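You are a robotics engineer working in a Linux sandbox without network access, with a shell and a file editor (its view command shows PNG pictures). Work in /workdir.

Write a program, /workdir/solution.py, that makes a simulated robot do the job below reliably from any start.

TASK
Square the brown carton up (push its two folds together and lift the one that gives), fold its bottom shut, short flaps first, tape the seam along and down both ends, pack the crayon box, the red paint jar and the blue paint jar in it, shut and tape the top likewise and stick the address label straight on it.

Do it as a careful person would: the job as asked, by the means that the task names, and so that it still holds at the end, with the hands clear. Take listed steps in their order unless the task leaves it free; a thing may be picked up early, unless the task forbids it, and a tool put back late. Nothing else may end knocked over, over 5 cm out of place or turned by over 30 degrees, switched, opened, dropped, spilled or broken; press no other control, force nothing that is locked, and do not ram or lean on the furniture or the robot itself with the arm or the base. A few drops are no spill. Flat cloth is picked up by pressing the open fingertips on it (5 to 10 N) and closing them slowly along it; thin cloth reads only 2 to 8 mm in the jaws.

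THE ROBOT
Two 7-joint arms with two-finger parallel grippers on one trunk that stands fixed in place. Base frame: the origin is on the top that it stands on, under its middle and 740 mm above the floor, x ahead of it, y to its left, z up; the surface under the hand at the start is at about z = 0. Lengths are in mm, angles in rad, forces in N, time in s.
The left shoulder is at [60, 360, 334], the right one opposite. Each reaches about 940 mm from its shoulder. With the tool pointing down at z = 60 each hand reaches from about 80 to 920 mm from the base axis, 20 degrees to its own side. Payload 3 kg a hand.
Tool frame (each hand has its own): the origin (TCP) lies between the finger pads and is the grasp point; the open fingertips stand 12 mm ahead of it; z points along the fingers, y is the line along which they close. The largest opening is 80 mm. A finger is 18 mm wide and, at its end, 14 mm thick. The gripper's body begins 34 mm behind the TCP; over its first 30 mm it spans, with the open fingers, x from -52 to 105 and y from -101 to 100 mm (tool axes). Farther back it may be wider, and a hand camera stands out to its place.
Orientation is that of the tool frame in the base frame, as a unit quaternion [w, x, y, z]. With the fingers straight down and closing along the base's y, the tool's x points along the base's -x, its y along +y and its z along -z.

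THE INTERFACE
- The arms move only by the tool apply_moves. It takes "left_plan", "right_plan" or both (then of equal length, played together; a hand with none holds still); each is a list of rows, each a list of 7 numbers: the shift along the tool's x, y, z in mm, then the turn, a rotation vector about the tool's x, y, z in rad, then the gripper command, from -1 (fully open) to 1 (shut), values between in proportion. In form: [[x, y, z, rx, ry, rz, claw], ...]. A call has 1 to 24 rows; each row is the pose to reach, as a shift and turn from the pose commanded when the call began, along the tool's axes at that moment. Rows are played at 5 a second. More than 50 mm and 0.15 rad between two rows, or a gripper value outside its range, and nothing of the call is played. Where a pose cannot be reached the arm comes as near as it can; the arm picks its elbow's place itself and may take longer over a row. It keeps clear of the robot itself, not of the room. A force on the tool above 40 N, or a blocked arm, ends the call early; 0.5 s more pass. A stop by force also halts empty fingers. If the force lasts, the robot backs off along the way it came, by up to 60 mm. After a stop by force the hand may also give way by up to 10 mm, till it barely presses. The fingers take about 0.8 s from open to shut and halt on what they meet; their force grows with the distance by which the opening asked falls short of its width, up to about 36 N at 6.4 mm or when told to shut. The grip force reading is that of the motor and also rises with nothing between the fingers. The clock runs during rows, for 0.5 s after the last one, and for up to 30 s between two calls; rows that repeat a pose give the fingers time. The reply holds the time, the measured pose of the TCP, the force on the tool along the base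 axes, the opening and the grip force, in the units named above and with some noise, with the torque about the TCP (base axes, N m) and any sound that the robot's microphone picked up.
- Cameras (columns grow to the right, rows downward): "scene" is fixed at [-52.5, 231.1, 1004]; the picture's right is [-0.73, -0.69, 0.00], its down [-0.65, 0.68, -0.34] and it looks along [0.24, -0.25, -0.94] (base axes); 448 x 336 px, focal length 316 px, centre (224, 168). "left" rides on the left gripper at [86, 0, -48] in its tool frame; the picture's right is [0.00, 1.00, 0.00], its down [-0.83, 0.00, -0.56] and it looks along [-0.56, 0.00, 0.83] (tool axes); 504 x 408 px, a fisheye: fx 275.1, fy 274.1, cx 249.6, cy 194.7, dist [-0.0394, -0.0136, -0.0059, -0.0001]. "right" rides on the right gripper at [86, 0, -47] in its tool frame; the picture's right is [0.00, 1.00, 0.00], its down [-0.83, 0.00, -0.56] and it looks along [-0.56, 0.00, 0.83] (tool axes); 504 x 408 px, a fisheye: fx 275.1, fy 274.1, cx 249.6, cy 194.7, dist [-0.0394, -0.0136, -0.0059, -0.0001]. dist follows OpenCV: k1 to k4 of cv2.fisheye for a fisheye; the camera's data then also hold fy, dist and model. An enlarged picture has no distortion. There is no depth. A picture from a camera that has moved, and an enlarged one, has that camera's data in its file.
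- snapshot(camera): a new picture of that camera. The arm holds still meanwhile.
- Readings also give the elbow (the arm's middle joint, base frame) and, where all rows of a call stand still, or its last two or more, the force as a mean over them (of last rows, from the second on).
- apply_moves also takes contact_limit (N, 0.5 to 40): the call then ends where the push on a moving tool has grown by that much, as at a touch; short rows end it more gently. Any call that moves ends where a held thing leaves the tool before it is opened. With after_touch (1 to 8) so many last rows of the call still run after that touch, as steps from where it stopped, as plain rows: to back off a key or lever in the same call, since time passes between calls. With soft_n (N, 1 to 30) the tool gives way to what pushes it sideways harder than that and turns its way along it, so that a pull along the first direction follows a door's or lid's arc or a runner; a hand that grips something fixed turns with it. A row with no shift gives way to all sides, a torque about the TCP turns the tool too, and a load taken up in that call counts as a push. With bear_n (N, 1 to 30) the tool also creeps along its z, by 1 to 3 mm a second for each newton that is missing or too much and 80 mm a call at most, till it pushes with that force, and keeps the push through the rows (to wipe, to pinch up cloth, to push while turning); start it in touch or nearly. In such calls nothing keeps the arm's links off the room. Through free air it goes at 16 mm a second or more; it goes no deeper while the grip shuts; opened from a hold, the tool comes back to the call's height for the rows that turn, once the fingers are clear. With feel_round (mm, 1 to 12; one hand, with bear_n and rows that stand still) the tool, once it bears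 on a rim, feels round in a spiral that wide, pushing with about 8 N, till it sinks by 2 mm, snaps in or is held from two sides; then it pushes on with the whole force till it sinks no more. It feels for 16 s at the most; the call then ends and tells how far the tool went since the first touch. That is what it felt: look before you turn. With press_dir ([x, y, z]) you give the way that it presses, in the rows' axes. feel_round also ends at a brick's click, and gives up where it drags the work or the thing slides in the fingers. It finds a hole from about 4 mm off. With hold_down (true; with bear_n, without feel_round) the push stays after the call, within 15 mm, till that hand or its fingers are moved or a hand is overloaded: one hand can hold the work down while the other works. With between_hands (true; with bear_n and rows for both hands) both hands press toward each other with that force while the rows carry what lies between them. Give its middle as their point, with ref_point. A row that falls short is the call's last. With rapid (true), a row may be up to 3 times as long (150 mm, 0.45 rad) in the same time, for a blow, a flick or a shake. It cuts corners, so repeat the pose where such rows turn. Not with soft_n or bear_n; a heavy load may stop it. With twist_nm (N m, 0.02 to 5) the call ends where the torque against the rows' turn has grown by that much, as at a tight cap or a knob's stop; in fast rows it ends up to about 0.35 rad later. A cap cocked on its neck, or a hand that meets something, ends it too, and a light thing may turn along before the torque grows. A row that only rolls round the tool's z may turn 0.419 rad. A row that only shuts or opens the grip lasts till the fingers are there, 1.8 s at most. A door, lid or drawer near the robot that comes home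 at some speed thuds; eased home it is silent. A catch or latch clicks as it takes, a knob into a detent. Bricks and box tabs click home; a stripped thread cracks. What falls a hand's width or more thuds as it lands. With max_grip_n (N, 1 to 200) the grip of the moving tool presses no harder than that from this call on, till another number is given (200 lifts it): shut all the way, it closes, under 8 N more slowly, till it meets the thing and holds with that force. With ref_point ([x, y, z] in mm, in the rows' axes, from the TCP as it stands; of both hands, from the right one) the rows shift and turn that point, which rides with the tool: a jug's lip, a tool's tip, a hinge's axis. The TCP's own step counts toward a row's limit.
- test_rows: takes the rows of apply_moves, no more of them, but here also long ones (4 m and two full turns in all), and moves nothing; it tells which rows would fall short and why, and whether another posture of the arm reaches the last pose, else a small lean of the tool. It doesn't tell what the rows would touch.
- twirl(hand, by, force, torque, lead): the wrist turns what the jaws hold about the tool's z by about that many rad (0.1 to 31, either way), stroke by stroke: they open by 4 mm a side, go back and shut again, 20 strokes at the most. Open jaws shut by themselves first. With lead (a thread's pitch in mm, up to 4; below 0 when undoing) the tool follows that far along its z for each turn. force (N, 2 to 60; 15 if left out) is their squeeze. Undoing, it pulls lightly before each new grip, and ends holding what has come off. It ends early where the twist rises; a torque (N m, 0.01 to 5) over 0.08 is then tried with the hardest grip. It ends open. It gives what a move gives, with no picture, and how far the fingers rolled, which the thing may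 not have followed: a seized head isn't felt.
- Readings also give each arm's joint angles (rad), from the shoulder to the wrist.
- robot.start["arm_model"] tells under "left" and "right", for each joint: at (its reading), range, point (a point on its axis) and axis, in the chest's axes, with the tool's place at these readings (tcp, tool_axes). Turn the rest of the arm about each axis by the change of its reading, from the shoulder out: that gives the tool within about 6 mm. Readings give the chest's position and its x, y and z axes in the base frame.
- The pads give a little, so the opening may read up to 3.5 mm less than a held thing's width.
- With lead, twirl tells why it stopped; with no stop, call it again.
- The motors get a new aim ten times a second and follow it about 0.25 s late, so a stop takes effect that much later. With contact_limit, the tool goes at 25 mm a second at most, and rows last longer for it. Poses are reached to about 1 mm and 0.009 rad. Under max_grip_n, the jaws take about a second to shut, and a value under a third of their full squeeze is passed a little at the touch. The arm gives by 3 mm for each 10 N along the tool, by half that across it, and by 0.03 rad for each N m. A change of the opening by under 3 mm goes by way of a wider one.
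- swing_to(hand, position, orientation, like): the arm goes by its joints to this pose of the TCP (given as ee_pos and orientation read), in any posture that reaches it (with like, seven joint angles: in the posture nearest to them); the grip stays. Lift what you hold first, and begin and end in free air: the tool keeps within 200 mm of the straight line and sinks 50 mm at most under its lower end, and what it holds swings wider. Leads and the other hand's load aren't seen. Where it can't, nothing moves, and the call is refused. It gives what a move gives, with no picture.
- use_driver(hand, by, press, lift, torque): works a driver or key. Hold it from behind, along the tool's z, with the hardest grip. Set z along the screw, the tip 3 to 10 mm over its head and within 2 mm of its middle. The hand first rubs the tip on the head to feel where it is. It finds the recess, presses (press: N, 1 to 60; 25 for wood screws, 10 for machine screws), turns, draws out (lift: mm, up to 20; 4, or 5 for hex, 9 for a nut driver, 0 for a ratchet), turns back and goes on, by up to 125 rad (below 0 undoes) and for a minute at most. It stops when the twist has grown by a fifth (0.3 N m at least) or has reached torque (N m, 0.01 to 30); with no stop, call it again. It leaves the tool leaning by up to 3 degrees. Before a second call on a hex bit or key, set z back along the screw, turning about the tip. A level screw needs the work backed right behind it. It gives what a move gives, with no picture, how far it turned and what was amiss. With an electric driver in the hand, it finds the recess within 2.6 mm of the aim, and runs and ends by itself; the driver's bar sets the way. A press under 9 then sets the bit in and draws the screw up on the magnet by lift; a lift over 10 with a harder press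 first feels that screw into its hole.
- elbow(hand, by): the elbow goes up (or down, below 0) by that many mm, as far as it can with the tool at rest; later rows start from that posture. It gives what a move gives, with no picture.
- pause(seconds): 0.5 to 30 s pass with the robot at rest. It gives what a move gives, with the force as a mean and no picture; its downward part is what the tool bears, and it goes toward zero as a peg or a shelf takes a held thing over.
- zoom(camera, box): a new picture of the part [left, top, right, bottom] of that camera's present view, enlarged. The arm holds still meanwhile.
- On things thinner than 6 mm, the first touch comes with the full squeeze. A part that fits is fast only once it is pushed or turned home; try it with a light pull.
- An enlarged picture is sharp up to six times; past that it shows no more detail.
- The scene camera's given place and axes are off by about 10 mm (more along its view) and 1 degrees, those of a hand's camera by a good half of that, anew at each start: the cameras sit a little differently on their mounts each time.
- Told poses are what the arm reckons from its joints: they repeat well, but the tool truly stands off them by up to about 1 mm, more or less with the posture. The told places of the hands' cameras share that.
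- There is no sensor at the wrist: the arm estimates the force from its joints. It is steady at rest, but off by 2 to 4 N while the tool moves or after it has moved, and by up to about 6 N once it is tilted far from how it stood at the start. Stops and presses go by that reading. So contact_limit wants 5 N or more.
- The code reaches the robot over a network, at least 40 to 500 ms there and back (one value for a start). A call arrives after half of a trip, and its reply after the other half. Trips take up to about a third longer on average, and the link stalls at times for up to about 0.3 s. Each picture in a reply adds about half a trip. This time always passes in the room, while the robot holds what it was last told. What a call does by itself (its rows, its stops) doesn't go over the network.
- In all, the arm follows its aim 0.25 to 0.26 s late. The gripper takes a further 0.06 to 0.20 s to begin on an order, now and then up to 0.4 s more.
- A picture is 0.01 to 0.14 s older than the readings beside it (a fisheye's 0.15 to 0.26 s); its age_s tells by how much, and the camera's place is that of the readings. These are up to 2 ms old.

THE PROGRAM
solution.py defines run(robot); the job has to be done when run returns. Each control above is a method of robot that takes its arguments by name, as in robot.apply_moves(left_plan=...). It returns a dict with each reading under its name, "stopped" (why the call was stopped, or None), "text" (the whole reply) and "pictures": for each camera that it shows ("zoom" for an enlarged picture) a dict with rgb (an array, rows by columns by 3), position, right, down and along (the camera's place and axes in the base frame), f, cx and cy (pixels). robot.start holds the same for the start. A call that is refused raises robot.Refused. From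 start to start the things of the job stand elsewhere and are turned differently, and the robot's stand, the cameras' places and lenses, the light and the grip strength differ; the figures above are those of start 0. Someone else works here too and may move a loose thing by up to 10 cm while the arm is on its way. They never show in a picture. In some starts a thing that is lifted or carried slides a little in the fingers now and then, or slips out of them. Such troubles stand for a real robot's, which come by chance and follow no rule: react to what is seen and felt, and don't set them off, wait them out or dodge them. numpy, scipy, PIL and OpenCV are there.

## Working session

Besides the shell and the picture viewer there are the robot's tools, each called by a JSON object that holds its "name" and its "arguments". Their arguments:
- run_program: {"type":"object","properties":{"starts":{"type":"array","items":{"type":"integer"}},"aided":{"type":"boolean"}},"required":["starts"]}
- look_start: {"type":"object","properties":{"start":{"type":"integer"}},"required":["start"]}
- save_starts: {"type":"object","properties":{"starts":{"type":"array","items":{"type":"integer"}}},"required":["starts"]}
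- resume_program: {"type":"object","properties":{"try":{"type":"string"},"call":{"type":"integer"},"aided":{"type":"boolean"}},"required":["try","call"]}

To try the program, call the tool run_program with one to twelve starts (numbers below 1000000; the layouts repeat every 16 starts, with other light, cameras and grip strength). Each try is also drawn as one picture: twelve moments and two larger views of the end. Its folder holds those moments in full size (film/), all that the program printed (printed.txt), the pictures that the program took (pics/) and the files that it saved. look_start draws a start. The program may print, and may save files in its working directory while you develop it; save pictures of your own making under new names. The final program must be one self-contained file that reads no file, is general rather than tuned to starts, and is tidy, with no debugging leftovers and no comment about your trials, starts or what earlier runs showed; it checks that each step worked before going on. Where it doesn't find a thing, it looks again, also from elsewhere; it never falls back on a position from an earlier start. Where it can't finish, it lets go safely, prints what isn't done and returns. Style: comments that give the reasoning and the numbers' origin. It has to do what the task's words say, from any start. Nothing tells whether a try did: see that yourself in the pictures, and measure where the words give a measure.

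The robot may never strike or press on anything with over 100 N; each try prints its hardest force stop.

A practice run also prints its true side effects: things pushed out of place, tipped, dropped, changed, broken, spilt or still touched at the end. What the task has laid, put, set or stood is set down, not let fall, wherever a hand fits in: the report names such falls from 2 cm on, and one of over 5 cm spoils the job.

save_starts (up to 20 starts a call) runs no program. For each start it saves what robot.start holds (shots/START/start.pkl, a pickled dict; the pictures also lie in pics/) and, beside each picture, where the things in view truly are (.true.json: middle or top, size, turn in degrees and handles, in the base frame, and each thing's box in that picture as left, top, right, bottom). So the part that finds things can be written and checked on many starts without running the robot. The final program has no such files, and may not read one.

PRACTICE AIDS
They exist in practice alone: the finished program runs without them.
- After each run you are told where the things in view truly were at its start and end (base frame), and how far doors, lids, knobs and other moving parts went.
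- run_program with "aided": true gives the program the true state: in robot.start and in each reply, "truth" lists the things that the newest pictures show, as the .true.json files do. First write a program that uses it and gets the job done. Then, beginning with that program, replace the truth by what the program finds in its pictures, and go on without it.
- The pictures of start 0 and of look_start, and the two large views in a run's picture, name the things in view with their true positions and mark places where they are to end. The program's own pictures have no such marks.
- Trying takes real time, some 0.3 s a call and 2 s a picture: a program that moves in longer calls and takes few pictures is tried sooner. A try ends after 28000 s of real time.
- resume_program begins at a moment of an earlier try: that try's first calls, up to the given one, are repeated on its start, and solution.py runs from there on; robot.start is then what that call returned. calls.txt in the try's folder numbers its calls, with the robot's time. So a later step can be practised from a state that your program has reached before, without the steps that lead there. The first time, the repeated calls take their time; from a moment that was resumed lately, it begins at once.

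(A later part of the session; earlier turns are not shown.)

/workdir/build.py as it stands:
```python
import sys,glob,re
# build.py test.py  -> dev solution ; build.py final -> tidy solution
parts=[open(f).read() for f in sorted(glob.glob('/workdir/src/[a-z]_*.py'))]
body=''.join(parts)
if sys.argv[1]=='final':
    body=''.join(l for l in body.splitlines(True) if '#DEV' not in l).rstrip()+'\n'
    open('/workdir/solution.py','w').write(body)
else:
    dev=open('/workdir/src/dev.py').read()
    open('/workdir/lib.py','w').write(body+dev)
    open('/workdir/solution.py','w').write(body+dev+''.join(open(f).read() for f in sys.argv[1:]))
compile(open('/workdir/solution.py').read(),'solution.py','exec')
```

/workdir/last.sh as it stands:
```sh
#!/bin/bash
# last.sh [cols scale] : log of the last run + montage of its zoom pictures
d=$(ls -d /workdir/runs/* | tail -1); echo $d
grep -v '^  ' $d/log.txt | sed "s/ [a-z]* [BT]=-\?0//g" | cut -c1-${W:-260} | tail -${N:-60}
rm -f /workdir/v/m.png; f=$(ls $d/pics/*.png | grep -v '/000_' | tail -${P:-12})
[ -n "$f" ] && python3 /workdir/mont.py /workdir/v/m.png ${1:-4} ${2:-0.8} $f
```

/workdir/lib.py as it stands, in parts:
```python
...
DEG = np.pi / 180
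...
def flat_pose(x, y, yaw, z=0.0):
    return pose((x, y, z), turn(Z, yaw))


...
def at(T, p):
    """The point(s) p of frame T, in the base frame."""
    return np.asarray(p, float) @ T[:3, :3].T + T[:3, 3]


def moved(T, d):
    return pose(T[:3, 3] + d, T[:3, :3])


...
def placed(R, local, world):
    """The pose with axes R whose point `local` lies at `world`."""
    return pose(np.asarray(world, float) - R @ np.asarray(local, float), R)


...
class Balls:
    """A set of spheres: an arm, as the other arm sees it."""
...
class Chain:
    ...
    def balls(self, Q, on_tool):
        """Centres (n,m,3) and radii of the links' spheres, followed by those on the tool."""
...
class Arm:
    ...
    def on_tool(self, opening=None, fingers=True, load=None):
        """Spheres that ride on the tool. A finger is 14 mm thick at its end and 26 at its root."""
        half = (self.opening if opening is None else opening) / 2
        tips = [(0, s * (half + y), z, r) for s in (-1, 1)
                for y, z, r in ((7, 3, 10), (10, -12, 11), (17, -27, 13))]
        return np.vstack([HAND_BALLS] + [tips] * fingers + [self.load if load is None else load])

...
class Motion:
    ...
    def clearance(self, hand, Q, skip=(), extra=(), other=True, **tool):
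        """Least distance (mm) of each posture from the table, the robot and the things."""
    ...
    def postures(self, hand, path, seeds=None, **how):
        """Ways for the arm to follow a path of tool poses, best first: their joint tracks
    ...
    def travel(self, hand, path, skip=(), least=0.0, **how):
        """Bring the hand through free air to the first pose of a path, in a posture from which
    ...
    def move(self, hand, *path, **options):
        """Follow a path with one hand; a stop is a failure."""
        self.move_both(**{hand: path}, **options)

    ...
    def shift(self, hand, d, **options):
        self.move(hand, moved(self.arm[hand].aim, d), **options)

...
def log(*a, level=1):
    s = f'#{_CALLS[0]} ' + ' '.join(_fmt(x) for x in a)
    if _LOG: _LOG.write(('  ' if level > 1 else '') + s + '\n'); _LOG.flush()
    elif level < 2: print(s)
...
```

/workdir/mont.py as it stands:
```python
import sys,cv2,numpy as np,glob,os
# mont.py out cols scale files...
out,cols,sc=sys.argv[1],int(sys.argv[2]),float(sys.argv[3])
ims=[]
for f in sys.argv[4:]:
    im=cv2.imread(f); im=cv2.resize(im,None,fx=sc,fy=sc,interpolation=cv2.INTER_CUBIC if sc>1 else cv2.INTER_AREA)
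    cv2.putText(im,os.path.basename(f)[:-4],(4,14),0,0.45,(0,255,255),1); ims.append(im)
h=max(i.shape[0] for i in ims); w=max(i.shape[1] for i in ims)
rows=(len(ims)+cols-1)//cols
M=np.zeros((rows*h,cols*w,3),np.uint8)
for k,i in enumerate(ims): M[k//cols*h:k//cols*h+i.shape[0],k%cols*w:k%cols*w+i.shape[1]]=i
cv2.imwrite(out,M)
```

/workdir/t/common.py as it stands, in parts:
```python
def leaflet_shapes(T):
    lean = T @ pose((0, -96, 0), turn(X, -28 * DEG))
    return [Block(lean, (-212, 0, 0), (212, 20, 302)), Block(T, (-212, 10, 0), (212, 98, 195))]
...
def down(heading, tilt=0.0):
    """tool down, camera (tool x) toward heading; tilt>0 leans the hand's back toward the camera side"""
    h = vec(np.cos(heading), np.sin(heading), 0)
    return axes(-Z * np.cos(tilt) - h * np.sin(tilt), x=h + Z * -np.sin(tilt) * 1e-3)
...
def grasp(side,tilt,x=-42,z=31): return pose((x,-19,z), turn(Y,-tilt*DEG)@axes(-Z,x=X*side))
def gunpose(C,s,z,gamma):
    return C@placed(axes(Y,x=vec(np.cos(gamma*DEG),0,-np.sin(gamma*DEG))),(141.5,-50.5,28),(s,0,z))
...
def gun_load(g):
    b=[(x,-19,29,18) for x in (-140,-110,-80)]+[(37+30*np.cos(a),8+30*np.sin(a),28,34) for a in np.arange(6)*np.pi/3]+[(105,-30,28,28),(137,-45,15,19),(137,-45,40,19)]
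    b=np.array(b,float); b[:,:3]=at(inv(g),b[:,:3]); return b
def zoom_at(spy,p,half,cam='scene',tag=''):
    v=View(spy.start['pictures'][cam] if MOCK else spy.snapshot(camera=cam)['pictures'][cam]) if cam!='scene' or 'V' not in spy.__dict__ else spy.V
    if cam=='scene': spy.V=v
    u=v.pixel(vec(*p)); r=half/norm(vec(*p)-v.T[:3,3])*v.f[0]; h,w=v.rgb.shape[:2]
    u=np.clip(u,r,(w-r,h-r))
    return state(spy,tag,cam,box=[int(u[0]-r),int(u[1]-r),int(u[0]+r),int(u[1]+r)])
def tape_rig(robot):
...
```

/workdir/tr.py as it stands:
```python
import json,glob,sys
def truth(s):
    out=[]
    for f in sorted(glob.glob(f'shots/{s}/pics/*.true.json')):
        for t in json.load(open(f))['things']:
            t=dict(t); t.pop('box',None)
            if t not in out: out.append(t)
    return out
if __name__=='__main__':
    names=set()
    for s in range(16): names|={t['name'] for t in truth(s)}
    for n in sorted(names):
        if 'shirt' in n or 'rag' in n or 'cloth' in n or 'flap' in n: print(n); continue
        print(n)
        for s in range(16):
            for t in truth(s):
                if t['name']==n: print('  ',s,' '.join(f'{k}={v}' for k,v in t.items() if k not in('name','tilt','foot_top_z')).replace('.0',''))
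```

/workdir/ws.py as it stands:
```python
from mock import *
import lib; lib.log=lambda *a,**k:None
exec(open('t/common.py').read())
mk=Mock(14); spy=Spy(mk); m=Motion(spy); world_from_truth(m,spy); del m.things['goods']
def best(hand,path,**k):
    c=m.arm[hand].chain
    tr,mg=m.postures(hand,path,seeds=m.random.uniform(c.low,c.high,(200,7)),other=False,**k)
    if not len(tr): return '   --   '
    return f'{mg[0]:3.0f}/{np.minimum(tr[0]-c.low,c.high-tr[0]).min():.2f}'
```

View /workdir/v/m.png

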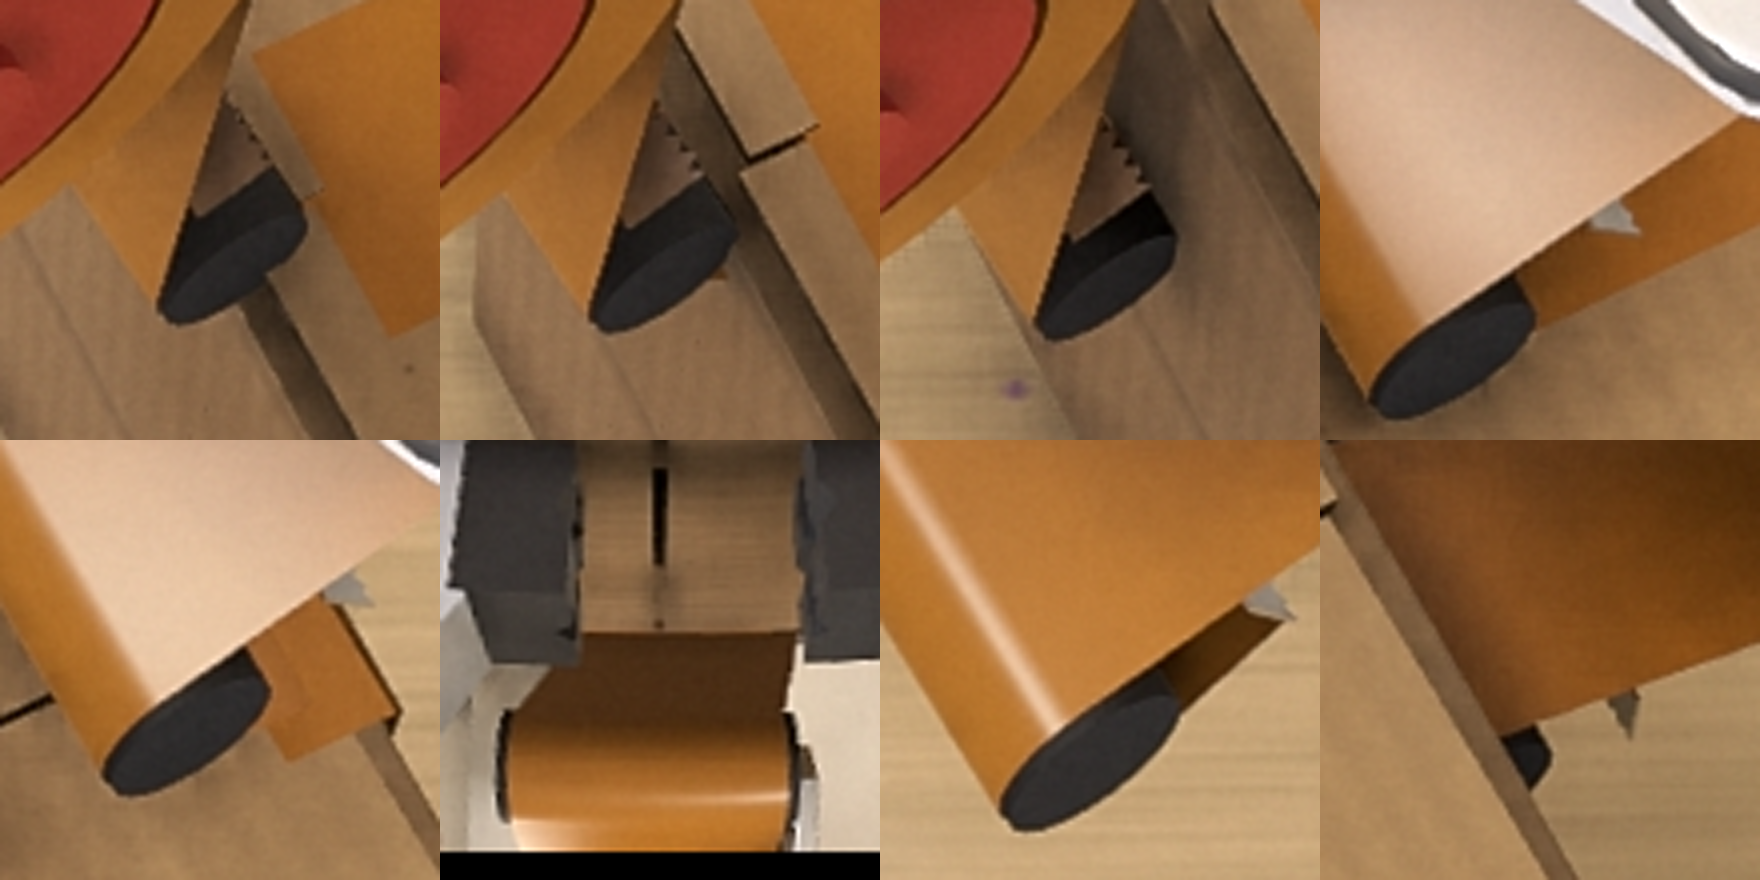

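```bash
cd /workdir && cat > t/e18.py <<'EOF'
def run(robot):
    spy,m,L,R,C,g,go=tape_rig(robot)
    go((93,3,125),(93,0,148),look=False); go((101,-1,148),look=False); go((106,-6,148)); go((106,-25,148));go((106,-52,148))
    for a in ((107,-52,140),(108,-52,134),(110,-52,128),(113,-52,122),(118,-52,116),(122,-52,110),(135,-52,110),(150,-52,110),(170,-52,110),(190,-52,110),(210,-52,110)): go(a,look=False)
    go((220,-40,148))
EOF
python3 build.py t/common.py t/e18.py
```

```text
(no output)
```

{"name": "resume_program", "arguments": {"try": "033_start14", "call": 270, "aided": true}}

```text
start 14: the program crashed; ended at 386 s after 15 calls; force stops 0; side effects: parcel back bottom is still touched; parcel gun is still touched; picture: runs/034_start14/film.png
truly, at the start (base frame, mm): crayon box middle [337.0, 247.0, 17.0], turned -176.0 degrees; brown carton inside top [68.0, -165.0, 74.0], turned -90.0 degrees; paint jar middle [384.0, 161.0, 26.0], turned -179.0 degrees; paint jar middle [294.0, 159.0, 26.0], turned -179.0 degrees; address label middle [22.0, 165.0, 75.0], turned -90.0 degrees; carton leaflet middle [510.0, -165.0, 133.0], turned -90.0 degrees; goods board middle [338.0, 205.0, 3.0], turned -179.0 degrees; purple painting shirt middle [370.0, 541.0, 6.0], its own corners (two of the hem, then the upper outer ends) [[203.0, 310.0, 8.0], [536.0, 310.0, 3.0], [622.0, 655.0, 3.0], [118.0, 655.0, 8.0]], the middle of its top edge [370.0, 744.0, 6.0], 100% lying open; orange painting shirt middle [330.0, 541.0, 2.0], its own corners (two of the hem, then the upper outer ends) [[163.0, 310.0, 2.0], [497.0, 310.0, 2.0], [582.0, 656.0, 2.0], [78.0, 656.0, 3.0]], the middle of its top edge [330.0, 744.0, 2.0], 100% lying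 open
truly, at the end (base frame, mm): brown carton middle [400.0, -130.0, 119.0], turned -64.0 degrees; crayon box middle [337.0, 247.0, 17.0], turned -176.0 degrees; brown carton inside top [464.0, -98.0, 161.0], turned -64.0 degrees; paint jar middle [384.0, 161.0, 26.0], turned -179.0 degrees; paint jar middle [294.0, 159.0, 26.0], turned -179.0 degrees; address label middle [22.0, 165.0, 75.0], turned -90.0 degrees; brown carton back bottom flap middle [498.0, -84.0, 167.0], turned to 90.5 degrees (shut 90.0, open 0.0); red tape gun middle [415.0, 6.0, 302.0], turned -59.0 degrees; brown carton back wall middle [530.0, -68.0, 119.0], turned to 91.2 degrees (shut 90.0, open 0.0); brown carton left bottom flap middle [435.0, -40.0, 162.0], turned to 91.9 degrees (shut 90.0, open 0.0); brown carton front bottom flap middle [432.0, -114.0, 167.0], turned to 90.3 degrees (shut 90.0, open 0.0); brown carton right bottom flap middle [495.0, -158.0, 161.0], turned to 92.8 degrees (shut 90.0, open 0.0); brown carton left wall middle [420.0, -8.0, 119.0], turned to 88.8 degrees (shut 90.0, open 0.0); brown carton right wall middle [510.0, -190.0, 119.0], turned to 88.8 degrees (shut 90.0, open 0.0); brown carton left top flap middle [420.0, -8.0, 39.0], turned to 0.2 degrees (shut 90.0, open 0.0); brown carton front top flap middle [399.0, -130.0, 35.0], turned to -0.4 degrees (shut 90.0, open 0.0)
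truly, parts that move: brown carton left bottom flap turns from 90 (shut) to 0 (open) degrees: 90 at the start, 90 to 91.9 on the way, 91.9 at the end; brown carton back bottom flap turns from 90 (shut) to 0 (open) degrees: 90.3 at the start, 90.3 to 90.5 on the way, 90.5 at the end; brown carton front bottom flap turns from 90 (shut) to 0 (open) degrees: 90.3 at the start, 90.3 to 90.3 on the way, 90.3 at the end; brown carton left wall turns from 90 (shut) to 0 (open) degrees: 88.9 at the start, 88.8 to 88.9 on the way, 88.8 at the end; brown carton back wall turns from 90 (shut) to 0 (open) degrees: 91.1 at the start, 91.1 to 91.2 on the way, 91.2 at the end; brown carton right bottom flap turns from 90 (shut) to 0 (open) degrees: 90 at the start, 90 to 92.8 on the way, 92.8 at the end; brown carton left top flap turns from 90 (shut) to 0 (open) degrees: 0.2 at the start, 0.2 to 0.2 on the way, 0.2 at the end; brown carton right wall turns from 90 (shut) to 0 (open) degrees: 88.9 at the start, 88.8 to 88.9 on the way, 88.8 at the end
Traceback (most recent call last):
  File "solution.py", line 771, in run
    for a in ((107,-52,140),(108,-52,134),(110,-52,128),(113,-52,122),(118,-52,116),(122,-52,110),(135,-52,110),(150,-52,110),(170,-52,110),(190,-52,110),(210,-52,110)): go(a,look=False)
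                                                                                                                                                                          ~~^^^^^^^^^^^^^^
  File "solution.py", line 760, in go
    if st: raise Failed(st)
           ^^^^^^^^^^^^^^^^
<run_path>.Failed: the arm fell short
```

```bash
cd /workdir && P=4 ./last.sh 4 0.9 | sed 's/STATE.*brown carton/ /; s/tilt 90;.*//; s/ w 2.*//'
```

```text
/workdir/runs/034_start14
#1 (93 0 148) None roller [90.3 -0.05 4.32] gam 149.6 F [1.62 -0.57 7.20] M [0.40 0.68 0.05]
#2 (101 -1 148) None roller [97.7 0.70 4.29] gam 149.8 F [1.33 0.68 7.80] M [0.26 0.84 0.00]
#3 (106 -6 148) None roller [101.2 -0.53 1.64] gam 150.4 F [1.38 0.77 10.2] M [0.30 1.14 0.16]
#5   [400.0, -129.0, 119.0] yaw -64.0 
#5    gun off [2.36 -4.57 1.60]
#6 (106 -25 148) None roller [101.4 -1.53 -14.0] gam 151.1 F [3.22 -0.46 13.8] M [0.22 1.48 0.23]
#7   [400.0, -129.0, 119.0] yaw -64.0 
#7    gun off [1.77 -5.09 5.36]
#8 (106 -52 148) None roller [99.2 -2.90 -37.3] gam 152.2 F [5.06 -0.58 15.2] M [-0.12 2.15 0.01]
#9   [400.0, -130.0, 119.0] yaw -64.0 
#9    gun off [1.46 -3.59 11.6]
#10 TEXT heard: rip
#10 (107 -52 140) None roller [98.2 -2.36 -37.7] gam 144.3 F [4.62 -1.70 17.9] M [0.06 2.17 -0.06]
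#11 (108 -52 134) None roller [98.0 -2.52 -37.7] gam 138.7 F [3.31 0.39 16.4] M [-0.40 2.39 0.18] w 30.2 LF [4.69 0.94 18.4]
#12 TEXT heard: rip
#12 (110 -52 128) None roller [98.6 -3.87 -38.8] gam 132.9 F [4.40 -1.70 21.7] M [-0.18 2.69 0.13] w 31.4 LF [4.65 0.63 18.3]
#13 (113 -52 122) None roller [99.5 -4.27 -38.2] gam 127.6 F [5.76 1.31 24.3] M [-0.39 2.88 -0.05] w 32.5 LF [4.69 0.49 18.3]
#14 TEXT heard: rip
#14 (118 -52 116) None roller [102.5 -5.61 -37.7] gam 122.2 F [6.49 -0.61 28.6] M [-0.45 3.27 0.00] w 33.6 LF [4.11 0.44 17.4]
#15 (122 -52 110) the arm fell short roller [104.2 -6.85 -36.4] gam 117.2 F [7.10 1.32 38.0] M [-0.44 3.77 0.27] w 35.0 LF [4.29 0.36 17.8]
```

View /workdir/v/m.png

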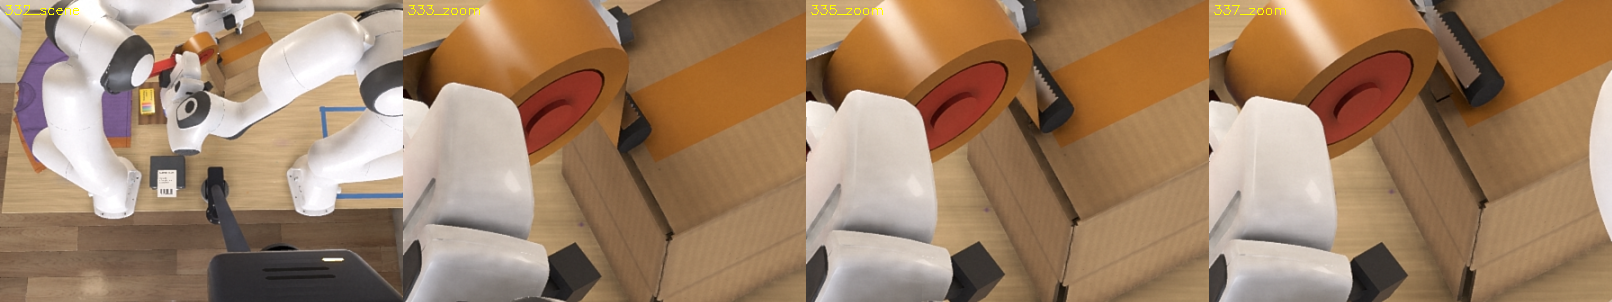

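```bash
cd /workdir && cat > t/e18.py <<'EOF'
def run(robot):
    spy,m,L,R,C,g,go=tape_rig(robot)
    go((104,6,108),look=False); go((118,8,125),(120,-2,148),(119,-16,148),look=False); go((113,-16,148))
    for s in (111,109,107,105): go((s,-16,148),look=False)
    go((106,-34,148));go((106,-52,148))
    for a in ((109,-52,140),(111,-52,134),(112,-52,128),(114,-52,122),(118,-52,116),(122,-52,110),(135,-52,110),(150,-52,110),(170,-52,110),(190,-52,110),(210,-52,110)): go(a,look=False)
    go((200,-30,130),look=False); zoom_at(spy,at(C,(104,0,-20)),100)
EOF
python3 build.py t/common.py t/e18.py
```

```text
(no output)
```

{"name": "resume_program", "arguments": {"try": "033_start14", "call": 270, "aided": true}}

```text
start 14: the program ran to its end; ended at 401 s after 27 calls; force stops 0; side effects: parcel back bottom is still touched; parcel gun is still touched; picture: runs/035_start14/film.png
truly, at the start (base frame, mm): crayon box middle [337.0, 247.0, 17.0], turned -176.0 degrees; brown carton inside top [68.0, -165.0, 74.0], turned -90.0 degrees; paint jar middle [384.0, 161.0, 26.0], turned -179.0 degrees; paint jar middle [294.0, 159.0, 26.0], turned -179.0 degrees; address label middle [22.0, 165.0, 75.0], turned -90.0 degrees; carton leaflet middle [510.0, -165.0, 133.0], turned -90.0 degrees; goods board middle [338.0, 205.0, 3.0], turned -179.0 degrees; purple painting shirt middle [370.0, 541.0, 6.0], its own corners (two of the hem, then the upper outer ends) [[203.0, 310.0, 8.0], [536.0, 310.0, 3.0], [622.0, 655.0, 3.0], [118.0, 655.0, 8.0]], the middle of its top edge [370.0, 744.0, 6.0], 100% lying open; orange painting shirt middle [330.0, 541.0, 2.0], its own corners (two of the hem, then the upper outer ends) [[163.0, 310.0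, 2.0], [497.0, 310.0, 2.0], [582.0, 656.0, 2.0], [78.0, 656.0, 3.0]], the middle of its top edge [330.0, 744.0, 2.0], 100% lying open
truly, at the end (base frame, mm): brown carton middle [400.0, -131.0, 119.0], turned -64.0 degrees; crayon box middle [337.0, 247.0, 17.0], turned -176.0 degrees; brown carton inside top [465.0, -99.0, 161.0], turned -64.0 degrees; paint jar middle [384.0, 161.0, 26.0], turned -179.0 degrees; paint jar middle [294.0, 159.0, 26.0], turned -179.0 degrees; address label middle [22.0, 165.0, 75.0], turned -90.0 degrees; brown carton back bottom flap middle [498.0, -85.0, 167.0], turned to 90.3 degrees (shut 90.0, open 0.0); red tape gun middle [353.0, 130.0, 280.0], turned -54.0 degrees; brown carton back wall middle [530.0, -69.0, 119.0], turned to 91.1 degrees (shut 90.0, open 0.0); brown carton left bottom flap middle [435.0, -41.0, 163.0], turned to 90.0 degrees (shut 90.0, open 0.0); brown carton front bottom flap middle [432.0, -115.0, 167.0], turned to 90.2 degrees (shut 90.0, open 0.0); brown carton left wall middle [420.0, -9.0, 119.0], turned to 88.9 degrees (shut 90.0, open 0.0); brown carton back top flap middle [529.0, -70.0, 35.0], turned to 1.7 degrees (shut 90.0, open 0.0); brown carton left top flap middle [420.0, -9.0, 39.0], turned to 0.2 degrees (shut 90.0, open 0.0); brown carton front top flap middle [400.0, -131.0, 35.0], turned to -0.2 degrees (shut 90.0, open 0.0); goods board middle [338.0, 205.0, 3.0], turned -179.0 degrees
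truly, parts that move: brown carton back bottom flap turns from 90 (shut) to 0 (open) degrees: 90.3 at the start, 90.3 to 90.3 on the way, 90.3 at the end; brown carton back wall turns from 90 (shut) to 0 (open) degrees: 91.1 at the start, 91.1 to 91.1 on the way, 91.1 at the end; brown carton left bottom flap turns from 90 (shut) to 0 (open) degrees: 90 at the start, 90 to 90 on the way, 90 at the end; brown carton front bottom flap turns from 90 (shut) to 0 (open) degrees: 90.3 at the start, 90.2 to 90.3 on the way, 90.2 at the end; brown carton left wall turns from 90 (shut) to 0 (open) degrees: 88.9 at the start, 88.9 to 88.9 on the way, 88.9 at the end; brown carton back top flap turns from 90 (shut) to 0 (open) degrees: 2.2 at the start, 1.7 to 2.2 on the way, 1.7 at the end; brown carton left top flap turns from 90 (shut) to 0 (open) degrees: 0.2 at the start, 0.2 to 0.2 on the way, 0.2 at the end; brown carton front top flap turns from 90 (shut) to 0 (open) degrees: -0.6 at the start, -0.6 to -0.2 on the way, -0.2 at the end
```

```bash
cd /workdir && P=4 ./last.sh 4 0.9 | sed 's/STATE.*brown carton/ /; s/tilt 90;.*//; s/ LF.*//'
```

```text
/workdir/runs/035_start14
#1 (104 6 108) None roller [106.7 0.87 2.88] gam 107.2 F [3.49 0.30 1.30] M [0.52 -0.52 0.06] w 21.8
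#3 (119 -16 148) None roller [121.8 0.56 -20.0] gam 147.3 F [2.34 -1.36 0.20] M [0.51 -0.75 0.01] w 21.8
#4 (113 -16 148) None roller [114.8 0.80 -18.9] gam 147.4 F [2.38 -1.05 -0.80] M [0.50 -0.49 -0.05] w 21.8
#6   [400.0, -130.0, 119.0] yaw -64.0 
#6    gun off [2.07 -4.21 -0.86]
#7 (111 -16 148) None roller [114.5 1.24 -20.0] gam 147.1 F [1.89 -1.59 -0.50] M [0.52 -0.81 0.09] w 21.8
#8 (109 -16 148) None roller [114.2 1.41 -20.2] gam 146.8 F [7.26 -1.99 -1.20] M [0.37 -0.99 -0.17] w 21.8
#9 (107 -16 148) None roller [113.7 1.28 -20.3] gam 146.6 F [8.56 -2.29 -0.80] M [0.41 -1.09 -0.08] w 21.8
#10 (105 -16 148) None roller [113.0 1.27 -21.3] gam 146.2 F [9.94 -1.51 -1.60] M [0.42 -1.33 -0.04] w 21.8
#11 (106 -34 148) None roller [112.7 0.83 -38.6] gam 146.6 F [5.73 -0.12 -1.00] M [0.33 -1.19 0.31] w 21.8
#12   [400.0, -131.0, 119.0] yaw -64.0 
#12    gun off [1.48 -4.97 -1.50]
#13 (106 -52 148) None roller [112.7 1.10 -55.6] gam 146.6 F [6.23 -1.82 0.70] M [0.49 -1.15 0.20] w 21.8
#14   [400.0, -131.0, 119.0] yaw -64.0 
#14    gun off [1.48 -5.01 -1.50]
#15 (109 -52 140) None roller [112.4 1.64 -54.7] gam 139.3 F [5.91 -1.10 -3.50] M [0.15 -0.84 -0.15] w 21.8
#16 TEXT heard: snap
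#16 (111 -52 134) None roller [112.8 1.55 -54.8] gam 133.7 F [4.17 -1.03 -3.50] M [0.26 -0.45 -0.18] w 21.8
#17 (112 -52 128) None roller [115.5 0.89 -55.6] gam 127.3 F [4.25 0.04 -1.90] M [0.34 -0.74 -0.03] w 21.8
#18 (114 -52 122) None roller [118.3 0.91 -54.6] gam 121.1 F [5.50 -0.12 1.40] M [0.48 -0.86 0.05] w 21.8
#19 (118 -52 116) None roller [123.1 2.04 -53.3] gam 115.2 F [8.47 -1.79 2.80] M [0.55 -0.54 -0.12] w 21.8
#20 (122 -52 110) None roller [128.9 1.58 -51.8] gam 108.9 F [8.61 -2.20 5.90] M [0.34 -0.87 0.06] w 21.8
#21 (135 -52 110) None roller [136.2 1.70 -54.2] gam 109.6 F [-0.42 1.87 -0.40] M [0.34 -0.44 0.37] w 21.8
#22 (150 -52 110) None roller [151.8 2.11 -53.7] gam 109.6 F [-0.84 -1.48 0.10] M [0.64 -0.36 0.35] w 21.8
#23 (170 -52 110) None roller [171.9 1.73 -54.1] gam 109.6 F [1.21 -0.48 -1.50] M [0.32 -0.32 0.11] w 21.8
#24 (190 -52 110) None roller [192.0 1.61 -53.6] gam 109.6 F [0.63 -0.08 -2.70] M [0.27 -0.32 0.21] w 21.8
#25 (210 -52 110) None roller [211.9 1.81 -53.5] gam 109.6 F [0.17 0.81 -1.80] M [0.34 -0.29 0.22] w 21.8
#26 (200 -30 130) None roller [202.1 1.79 -32.6] gam 129.3 F [-0.31 -0.63 -1.50] M [0.29 -0.48 0.24] w 21.8
#27   [400.0, -131.0, 119.0] yaw -64.0 
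```

View /workdir/v/m.png

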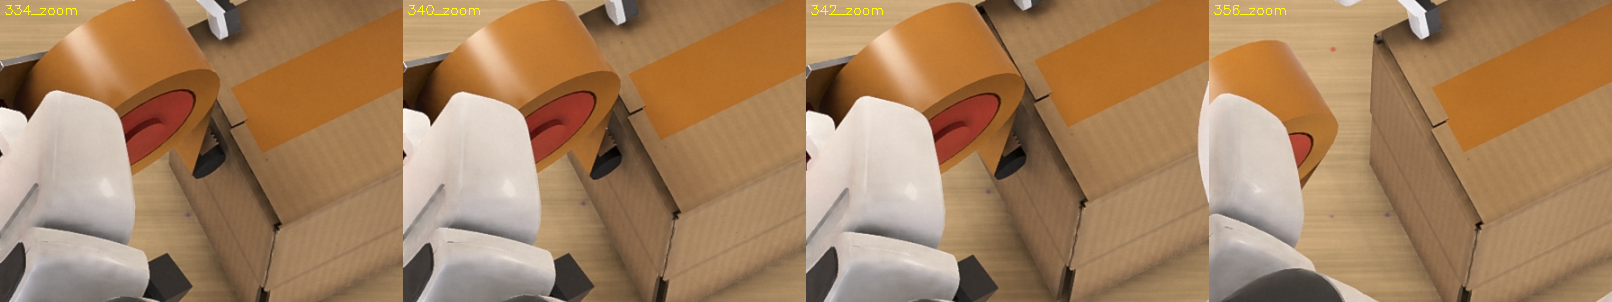

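```bash
cd /workdir
cat > t/e18.py <<'EOF'
def run(robot):
    spy,m,L,R,C,g,go=tape_rig(robot)
    go((104,6,108),look=False); go((118,8,125),(120,-2,148),(119,-16,148),look=False); go((106,-16,150),look=False)
    for k,a in enumerate(range(153,184,3)):
        go((106,-16-k,a),look=False)
        if 'rip' in m.reply['text'].split('heard')[-1][:20]: break
    log(R.q,m.clearance('right',R.q,('carton',)))
    go((106,-34,a));go((106,-52,a))
EOF
python3 build.py t/common.py t/e18.py; python3 - <<'EOF'
from ws import *
import re
m.things['leaflet'] = leaflet_shapes(flat_pose(510,-820,-90*DEG)); del m.things['gun']
for line in open('runs/033_start14/log.txt'):
    k=re.search(r'(?:rows|swing) (left|right).* q \[(.*?)\]',line)
    if k and int(line.split()[0][1:])<=11: m.arm[k[1]].q=np.array(k[2].split(),float)
R=m.arm['right']; g=grasp(1,22); R.load=gun_load(g); C=flat_pose(463,-100,116*DEG,171)
tr,mg=m.postures('right',[gunpose(C,*a)@g for a in ((95,6,105),(114,-16,150),(114,-25,183),(114,-52,183))],seeds=[R.q],opening=22)
print(tr[0][::3], m.clearance('right',tr[0],opening=22))
EOF
```

```text
[[-1.04  0.95  2.05  2.69 -2.18  1.22  1.56]
 [-0.66  0.57  1.88  2.56 -2.05  1.37  1.51]
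 [ 0.14  0.4   1.24  2.36 -1.93  1.51  1.33]
 [ 0.56  0.71  0.91  2.22 -2.09  1.86  1.05]] [13.71 17.58 21.11 23.55 26.   28.76 32.7  31.8  32.48 34.62 38.68 12.02]
```

{"name": "resume_program", "arguments": {"try": "033_start14", "call": 270, "aided": true}}

```text
start 14: the program ran to its end; ended at 391 s after 20 calls; force stops 0; side effects: parcel back bottom is still touched; parcel gun is still touched; parcel blue is still touched; picture: runs/036_start14/film.png
truly, at the start (base frame, mm): crayon box middle [337.0, 247.0, 17.0], turned -176.0 degrees; brown carton inside top [68.0, -165.0, 74.0], turned -90.0 degrees; paint jar middle [384.0, 161.0, 26.0], turned -179.0 degrees; paint jar middle [294.0, 159.0, 26.0], turned -179.0 degrees; address label middle [22.0, 165.0, 75.0], turned -90.0 degrees; carton leaflet middle [510.0, -165.0, 133.0], turned -90.0 degrees; goods board middle [338.0, 205.0, 3.0], turned -179.0 degrees; purple painting shirt middle [370.0, 541.0, 6.0], its own corners (two of the hem, then the upper outer ends) [[203.0, 310.0, 8.0], [536.0, 310.0, 3.0], [622.0, 655.0, 3.0], [118.0, 655.0, 8.0]], the middle of its top edge [370.0, 744.0, 6.0], 100% lying open; orange painting shirt middle [330.0, 541.0, 2.0], its own corners (two of the hem, then the upper outer ends) [[163.0, 310.0, 2.0], [497.0, 310.0, 2.0], [582.0, 656.0, 2.0], [78.0, 656.0, 3.0]], the middle of its top edge [330.0, 744.0, 2.0], 100% lying open
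truly, at the end (base frame, mm): crayon box middle [337.0, 247.0, 17.0], turned -176.0 degrees; paint jar middle [384.0, 161.0, 26.0], turned -179.0 degrees; paint jar middle [293.0, 159.0, 27.0], turned -179.0 degrees; address label middle [22.0, 165.0, 75.0], turned -90.0 degrees; brown carton back bottom flap middle [499.0, -86.0, 167.0], turned to 90.3 degrees (shut 90.0, open 0.0); red tape gun middle [353.0, 131.0, 164.0], turned -57.0 degrees; brown carton back wall middle [530.0, -70.0, 119.0], turned to 91.0 degrees (shut 90.0, open 0.0); brown carton left bottom flap middle [435.0, -43.0, 163.0], turned to 90.0 degrees (shut 90.0, open 0.0); brown carton front bottom flap middle [433.0, -117.0, 167.0], turned to 90.3 degrees (shut 90.0, open 0.0); brown carton left wall middle [420.0, -11.0, 119.0], turned to 89.0 degrees (shut 90.0, open 0.0); goods board middle [338.0, 205.0, 3.0], turned -179.0 degrees; brown carton back top flap middle [529.0, -71.0, 35.0], turned to 1.6 degrees (shut 90.0, open 0.0); brown carton left top flap middle [420.0, -11.0, 39.0], turned to 0.2 degrees (shut 90.0, open 0.0); label feeder middle [60.0, 165.0, 38.0], turned -90.0 degrees; orange painting shirt middle [330.0, 541.0, 2.0], its own corners (two of the hem, then the upper outer ends) [[163.0, 310.0, 2.0], [497.0, 310.0, 2.0], [582.0, 656.0, 2.0], [78.0, 656.0, 3.0]], the middle of its top edge [330.0, 744.0, 2.0], 100% lying open; purple painting shirt middle [370.0, 541.0, 6.0], its own corners (two of the hem, then the upper outer ends) [[203.0, 310.0, 8.0], [536.0, 310.0, 3.0], [622.0, 655.0, 3.0], [118.0, 655.0, 8.0]], the middle of its top edge [370.0, 744.0, 6.0], 100% lying open
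truly, parts that move: brown carton back bottom flap turns from 90 (shut) to 0 (open) degrees: 90.3 at the start, 90.3 to 90.3 on the way, 90.3 at the end; brown carton back wall turns from 90 (shut) to 0 (open) degrees: 91.1 at the start, 91 to 91.1 on the way, 91 at the end; brown carton left bottom flap turns from 90 (shut) to 0 (open) degrees: 90 at the start, 90 to 90 on the way, 90 at the end; brown carton front bottom flap turns from 90 (shut) to 0 (open) degrees: 90.3 at the start, 90.3 to 90.3 on the way, 90.3 at the end; brown carton left wall turns from 90 (shut) to 0 (open) degrees: 88.9 at the start, 88.9 to 89 on the way, 89 at the end; brown carton back top flap turns from 90 (shut) to 0 (open) degrees: 2.2 at the start, 1.6 to 2.2 on the way, 1.6 at the end; brown carton left top flap turns from 90 (shut) to 0 (open) degrees: 0.2 at the start, 0.2 to 0.2 on the way, 0.2 at the end; brown carton front top flap turns from 90 (shut) to 0 (open) degrees: -0.6 at the start, -0.6 to -0.1 on the way, -0.1 at the end
```

```bash
cd /workdir && P=3 ./last.sh 4 0.9 | sed 's/STATE.*brown carton/ /; s/tilt 90;.*//; s/ LF.*//'
```

```text
/workdir/runs/036_start14
#1 (104 6 108) None roller [107.0 1.49 2.92] gam 107.1 F [2.82 -0.15 0.70] M [0.55 -0.40 0.04] w 21.8
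#3 (119 -16 148) None roller [121.7 1.13 -18.9] gam 147.3 F [1.67 -1.15 0.60] M [0.56 -0.75 0.08] w 21.8
#4 (106 -16 150) None roller [113.9 0.89 -22.3] gam 148.1 F [7.43 -0.28 0.20] M [0.50 -1.11 0.04] w 21.8
#5 (106 -16 153) None roller [113.0 1.38 -22.2] gam 151.3 F [5.34 -1.83 -1.40] M [0.37 -1.28 0.18] w 21.8
#6 (106 -17 156) None roller [112.9 0.99 -23.0] gam 154.2 F [7.40 -2.39 -1.30] M [0.33 -1.27 0.07] w 21.8
#7 (106 -18 159) None roller [112.7 1.17 -24.4] gam 157.3 F [8.14 -0.19 0.70] M [0.47 -1.19 0.14] w 21.8
#8 (106 -19 162) None roller [113.0 1.44 -25.7] gam 160.3 F [8.73 -0.81 -0.40] M [0.56 -1.36 0.02] w 21.8
#9 (106 -20 165) None roller [112.5 1.09 -26.1] gam 163.5 F [7.78 0.43 -1.40] M [0.29 -1.22 0.24] w 21.8
#10 (106 -21 168) None roller [112.6 1.11 -26.9] gam 166.5 F [8.94 0.76 0.90] M [0.59 -1.19 0.20] w 21.8
#11 (106 -22 171) None roller [112.4 1.76 -28.5] gam 169.3 F [9.81 -1.56 2.70] M [0.67 -1.26 0.13] w 21.8
#12 (106 -23 174) None roller [112.7 0.78 -28.2] gam 172.5 F [10.4 -0.97 -0.90] M [0.31 -1.10 0.12] w 21.8
#13 (106 -24 177) None roller [112.4 1.46 -29.3] gam 175.6 F [12.0 -1.09 -1.60] M [0.26 -0.94 -0.02] w 21.8
#14 (106 -25 180) None roller [112.3 1.08 -29.9] gam 178.7 F [10.4 -0.52 -0.30] M [0.49 -1.04 0.32] w 21.8
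#15 (106 -26 183) None roller [112.4 1.23 -30.1] gam -178.0 F [10.7 -1.42 1.40] M [0.49 -1.15 0.20] w 21.8
#15 [0.63 0.80 0.85 2.18 -2.14 1.93 0.96] [17.1]
#16 (106 -34 183) None roller [112.4 1.25 -37.0] gam -177.7 F [8.74 -1.48 1.80] M [0.58 -1.03 0.45] w 21.8
#18 STATE  back B=90 back T=2 back wall=91 front B=90 left B=90 left wall=89 red tape gun [352.0, 131.0, 177.0] yaw -57.0 tilt 89;
#18    gun off [0.47 -4.79 -1.76]
#19 (106 -52 183) None roller [112.4 1.23 -52.3] gam -178.6 F [7.61 -0.37 15.8] M [1.32 -1.15 0.17] w 21.8
#20 STATE  back B=90 back T=2 back wall=91 front B=90 left B=90 left wall=89 red tape gun [353.0, 131.0, 164.0] yaw -57.0 tilt 88;
#20    gun off [0.75 -4.33 -1.84]
```

View /workdir/v/m.png

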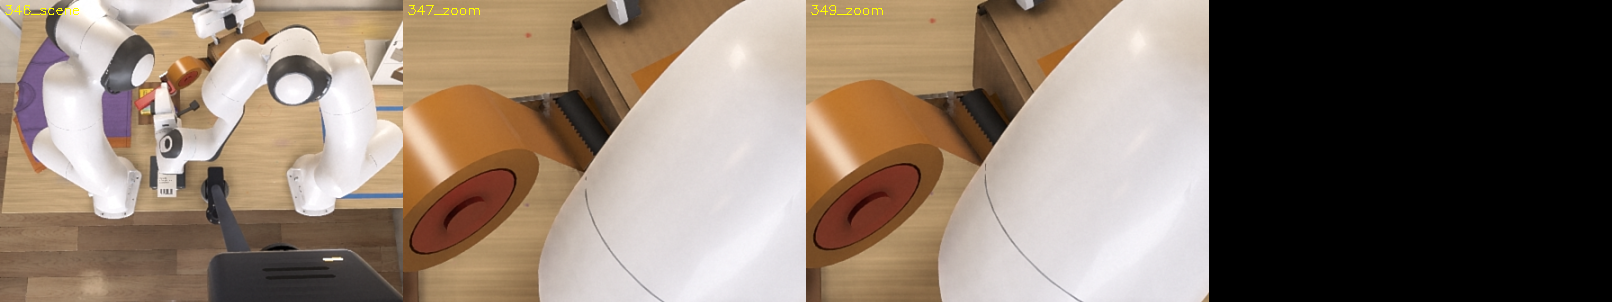

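```bash
cd /workdir && cat >> t/common.py <<'EOF'
def swept(m,hand,path):
    a=m.arm[hand]; tr=m.postures(hand,[a.aim]+path,seeds=[a.q],other=False)[0][0]
    P,r=a.chain.balls(tr,a.on_tool()); return Balls(P.reshape(-1,3),np.tile(r,len(P)))
EOF
cat > t/e18.py <<'EOF'
def run(robot):
    spy,m,L,R,C,g,go=tape_rig(robot)
    go((-68,6,85),look=False); go((-40,6,88),look=False)
    S=C@placed(down(-np.pi/2,36*DEG),(9,0,12.4),(10,-65,-2))
    m.shift('left',Z*30); m.move('left',(moved(S,Z*30),70))
    sw=swept(m,'right',[gunpose(C,*a)@g for a in ((0,6,120),(104,6,130),(116,0,150),(116,-55,150),(130,-55,128))])
    log(m.postures('left',[moved(S,Z*30),S],skip=('carton',),extra=[sw])[1][:4])
    m.travel('left',[moved(S,Z*30),S],skip=('carton',),extra=[sw])
    m.move('left',moved(S,-Z*4),speed=30); log(L.force,m.clearance('left',L.q,('carton',),extra=[sw]))
    go((0,5,120),speed=50,look=False); go((60,4,130),speed=50); go((98,4,130),speed=50)
    go((110,6,130),(118,4,140),(119,-10,150)); go((108,-10,150),look=False)
    go((108,-30,150));go((108,-52,150))
    for a in ((109,-52,140),(110,-52,134),(112,-52,130)): go(a,look=False)
    go((135,-45,130),(170,-20,140),look=False); zoom_at(spy,at(C,(104,0,-20)),100)
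EOF
python3 build.py t/common.py t/e18.py && python3 mock.py 14 030 031 | grep -v STATE | cut -c1-100 | head -8
```

```text
#1 (-68 6 85) None roller [-68.0 -0.00 6.04] gam 85.0 F [0.00 0.00 0.00] M [0.00 0.00 0.00] w 0.00 L
#2 (-40 6 88) None roller [-40.0 0.01 6.01] gam 88.0 F [0.00 0.00 0.00] M [0.00 0.00 0.00] w 0.00 LF
#4 [19.2 19.2 19.2 19.2]
#6 [0.00 0.00 0.00] [20.9]
#7 (0 5 120) None roller [-0.00 0.00 5.00] gam 120.0 F [0.00 0.00 0.00] M [0.00 0.00 0.00] w 0.00 LF
#8 (60 4 130) None roller [60.0 0.00 4.00] gam 130.0 F [0.00 0.00 0.00] M [0.00 0.00 0.00] w 0.00 LF
#10 (98 4 130) None roller [98.0 0.00 4.00] gam 130.0 F [0.00 0.00 0.00] M [0.00 0.00 0.00] w 0.00 L
#12 (119 -10 150) None roller [119.0 -0.00 -10.0] gam 150.0 F [0.00 0.00 0.00] M [0.00 0.00 0.00] w 
```

{"name": "resume_program", "arguments": {"try": "031_start14", "call": 259, "aided": true}}

```text
start 14: the program ran to its end; ended at 387 s after 24 calls; force stops 0; side effects: parcel back bottom is still touched; parcel gun is still touched; picture: runs/037_start14/film.png
truly, at the start (base frame, mm): crayon box middle [337.0, 247.0, 17.0], turned -176.0 degrees; brown carton inside top [68.0, -165.0, 74.0], turned -90.0 degrees; paint jar middle [384.0, 161.0, 26.0], turned -179.0 degrees; paint jar middle [294.0, 159.0, 26.0], turned -179.0 degrees; address label middle [22.0, 165.0, 75.0], turned -90.0 degrees; carton leaflet middle [510.0, -165.0, 133.0], turned -90.0 degrees; goods board middle [338.0, 205.0, 3.0], turned -179.0 degrees; purple painting shirt middle [370.0, 541.0, 6.0], its own corners (two of the hem, then the upper outer ends) [[203.0, 310.0, 8.0], [536.0, 310.0, 3.0], [622.0, 655.0, 3.0], [118.0, 655.0, 8.0]], the middle of its top edge [370.0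, 744.0, 6.0], 100% lying open; orange painting shirt middle [330.0, 541.0, 2.0], its own corners (two of the hem, then the upper outer ends) [[163.0, 310.0, 2.0], [497.0, 310.0, 2.0], [582.0, 656.0, 2.0], [78.0, 656.0, 3.0]], the middle of its top edge [330.0, 744.0, 2.0], 100% lying open
truly, at the end (base frame, mm): brown carton middle [401.0, -133.0, 119.0], turned -63.0 degrees; crayon box middle [337.0, 247.0, 17.0], turned -176.0 degrees; brown carton inside top [465.0, -100.0, 161.0], turned -63.0 degrees; paint jar middle [384.0, 161.0, 26.0], turned -179.0 degrees; address label middle [22.0, 165.0, 75.0], turned -90.0 degrees; brown carton back bottom flap middle [498.0, -86.0, 167.0], turned to 90.2 degrees (shut 90.0, open 0.0); brown carton back wall middle [530.0, -69.0, 119.0], turned to 91.1 degrees (shut 90.0, open 0.0); red tape gun middle [354.0, 122.0, 279.0], turned -64.0 degrees; brown carton left bottom flap middle [435.0, -43.0, 163.0], turned to 90.0 degrees (shut 90.0, open 0.0); brown carton right bottom flap middle [496.0, -160.0, 163.0], turned to 90.0 degrees (shut 90.0, open 0.0); brown carton front bottom flap middle [433.0, -117.0, 167.0], turned to 90.3 degrees (shut 90.0, open 0.0); brown carton left wall middle [419.0, -11.0, 119.0], turned to 88.9 degrees (shut 90.0, open 0.0); brown carton right wall middle [512.0, -192.0, 119.0], turned to 88.9 degrees (shut 90.0, open 0.0); brown carton left top flap middle [419.0, -11.0, 39.0], turned to 0.2 degrees (shut 90.0, open 0.0); brown carton front top flap middle [401.0, -133.0, 35.0], turned to 0.1 degrees (shut 90.0, open 0.0); goods board middle [338.0, 205.0, 3.0], turned -179.0 degrees
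truly, parts that move: brown carton left bottom flap turns from 90 (shut) to 0 (open) degrees: 90 at the start, 90 to 90.1 on the way, 90 at the end; brown carton back bottom flap turns from 90 (shut) to 0 (open) degrees: 90.3 at the start, 90.2 to 90.3 on the way, 90.2 at the end; brown carton front bottom flap turns from 90 (shut) to 0 (open) degrees: 90.3 at the start, 90.3 to 90.4 on the way, 90.3 at the end; brown carton left wall turns from 90 (shut) to 0 (open) degrees: 88.9 at the start, 88.9 to 88.9 on the way, 88.9 at the end; brown carton back wall turns from 90 (shut) to 0 (open) degrees: 91.1 at the start, 91.1 to 91.1 on the way, 91.1 at the end; brown carton right bottom flap turns from 90 (shut) to 0 (open) degrees: 90 at the start, 90 to 90.3 on the way, 90 at the end; brown carton left top flap turns from 90 (shut) to 0 (open) degrees: 0.2 at the start, 0.2 to 0.2 on the way, 0.2 at the end; brown carton right wall turns from 90 (shut) to 0 (open) degrees: 88.9 at the start, 88.9 to 88.9 on the way, 88.9 at the end
```

```bash
cd /workdir && P=6 ./last.sh 3 0.9 | sed 's/STATE.*brown carton/ /; s/tilt 90;.*//; s/ LF.*//'
```

```text
/workdir/runs/037_start14
#1 TEXT heard: rip
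#1 (-68 6 85) None roller [-66.0 0.53 8.77] gam 84.4 F [1.31 -1.19 6.30] M [0.38 -0.30 0.07] w 21.8
#2 TEXT heard: rip
#2 (-40 6 88) None roller [-39.8 1.07 8.74] gam 87.9 F [0.23 -0.89 7.50] M [0.32 -0.41 0.17] w 21.8
#4 [19.2 19.2 19.2 19.2]
#6 [-1.10 1.50 7.00] [20.0]
#7 TEXT heard: rip, rip
#7 (0 5 120) None roller [-3.50 0.58 8.10] gam 121.1 F [-0.47 -1.88 6.90] M [0.44 0.22 0.15] w 22.1
#8 TEXT heard: rip, rip
#8 (60 4 130) None roller [56.5 -0.17 7.74] gam 131.5 F [1.84 -0.34 7.70] M [0.42 0.32 0.02] w 22.1
#10   [399.0, -130.0, 119.0] yaw -64.0 
#10    gun off [0.34 -0.00 0.79]
#11 TEXT heard: rip
#11 (98 4 130) None roller [94.6 0.82 7.70] gam 131.3 F [0.22 0.45 8.10] M [0.35 0.34 0.21] w 22.1
#12   [399.0, -130.0, 119.0] yaw -64.0 
#12    gun off [1.51 -1.15 0.69]
#13 (119 -10 150) None roller [118.8 1.69 -10.2] gam 150.2 F [-0.75 -1.30 -2.10] M [0.25 -0.69 0.33] w 21.8
#14   [399.0, -130.0, 119.0] yaw -64.0 
#14    gun off [0.79 -1.05 -0.83]
#15 TEXT heard: rip
#15 (108 -10 150) None roller [111.7 1.38 -12.6] gam 149.0 F [7.17 -1.94 -1.20] M [0.46 -1.08 -0.05] w 21.8
#16 TEXT heard: rip
#16 (108 -30 150) None roller [111.6 1.60 -31.9] gam 149.3 F [5.04 -2.90 0.60] M [0.49 -1.06 0.03] w 21.8
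#17   [401.0, -133.0, 119.0] yaw -63.0 
#17    gun off [0.94 -1.16 -1.77]
#18 TEXT heard: rip
#18 (108 -52 150) None roller [111.4 2.00 -53.1] gam 149.3 F [7.09 -2.57 0.60] M [0.55 -1.00 0.01] w 21.8
#19   [401.0, -133.0, 119.0] yaw -63.0 
#19    gun off [1.51 -0.66 -1.57]
#20 (109 -52 140) None roller [111.1 1.46 -53.5] gam 139.5 F [4.11 0.67 -3.10] M [0.28 -0.91 0.19] w 21.8
#21 (110 -52 134) None roller [110.9 1.36 -52.6] gam 133.8 F [2.66 -2.08 -0.60] M [0.48 -0.71 0.11] w 21.8
#22 TEXT heard: snap
#22 (112 -52 130) None roller [112.0 1.11 -51.7] gam 130.1 F [4.61 0.09 2.20] M [0.74 -0.77 -0.19] w 21.8
#23 (170 -20 140) None roller [169.3 1.19 -20.5] gam 139.9 F [1.30 -0.08 -2.10] M [0.32 -0.49 0.11] w 21.8
#24   [401.0, -133.0, 119.0] yaw -63.0 
```

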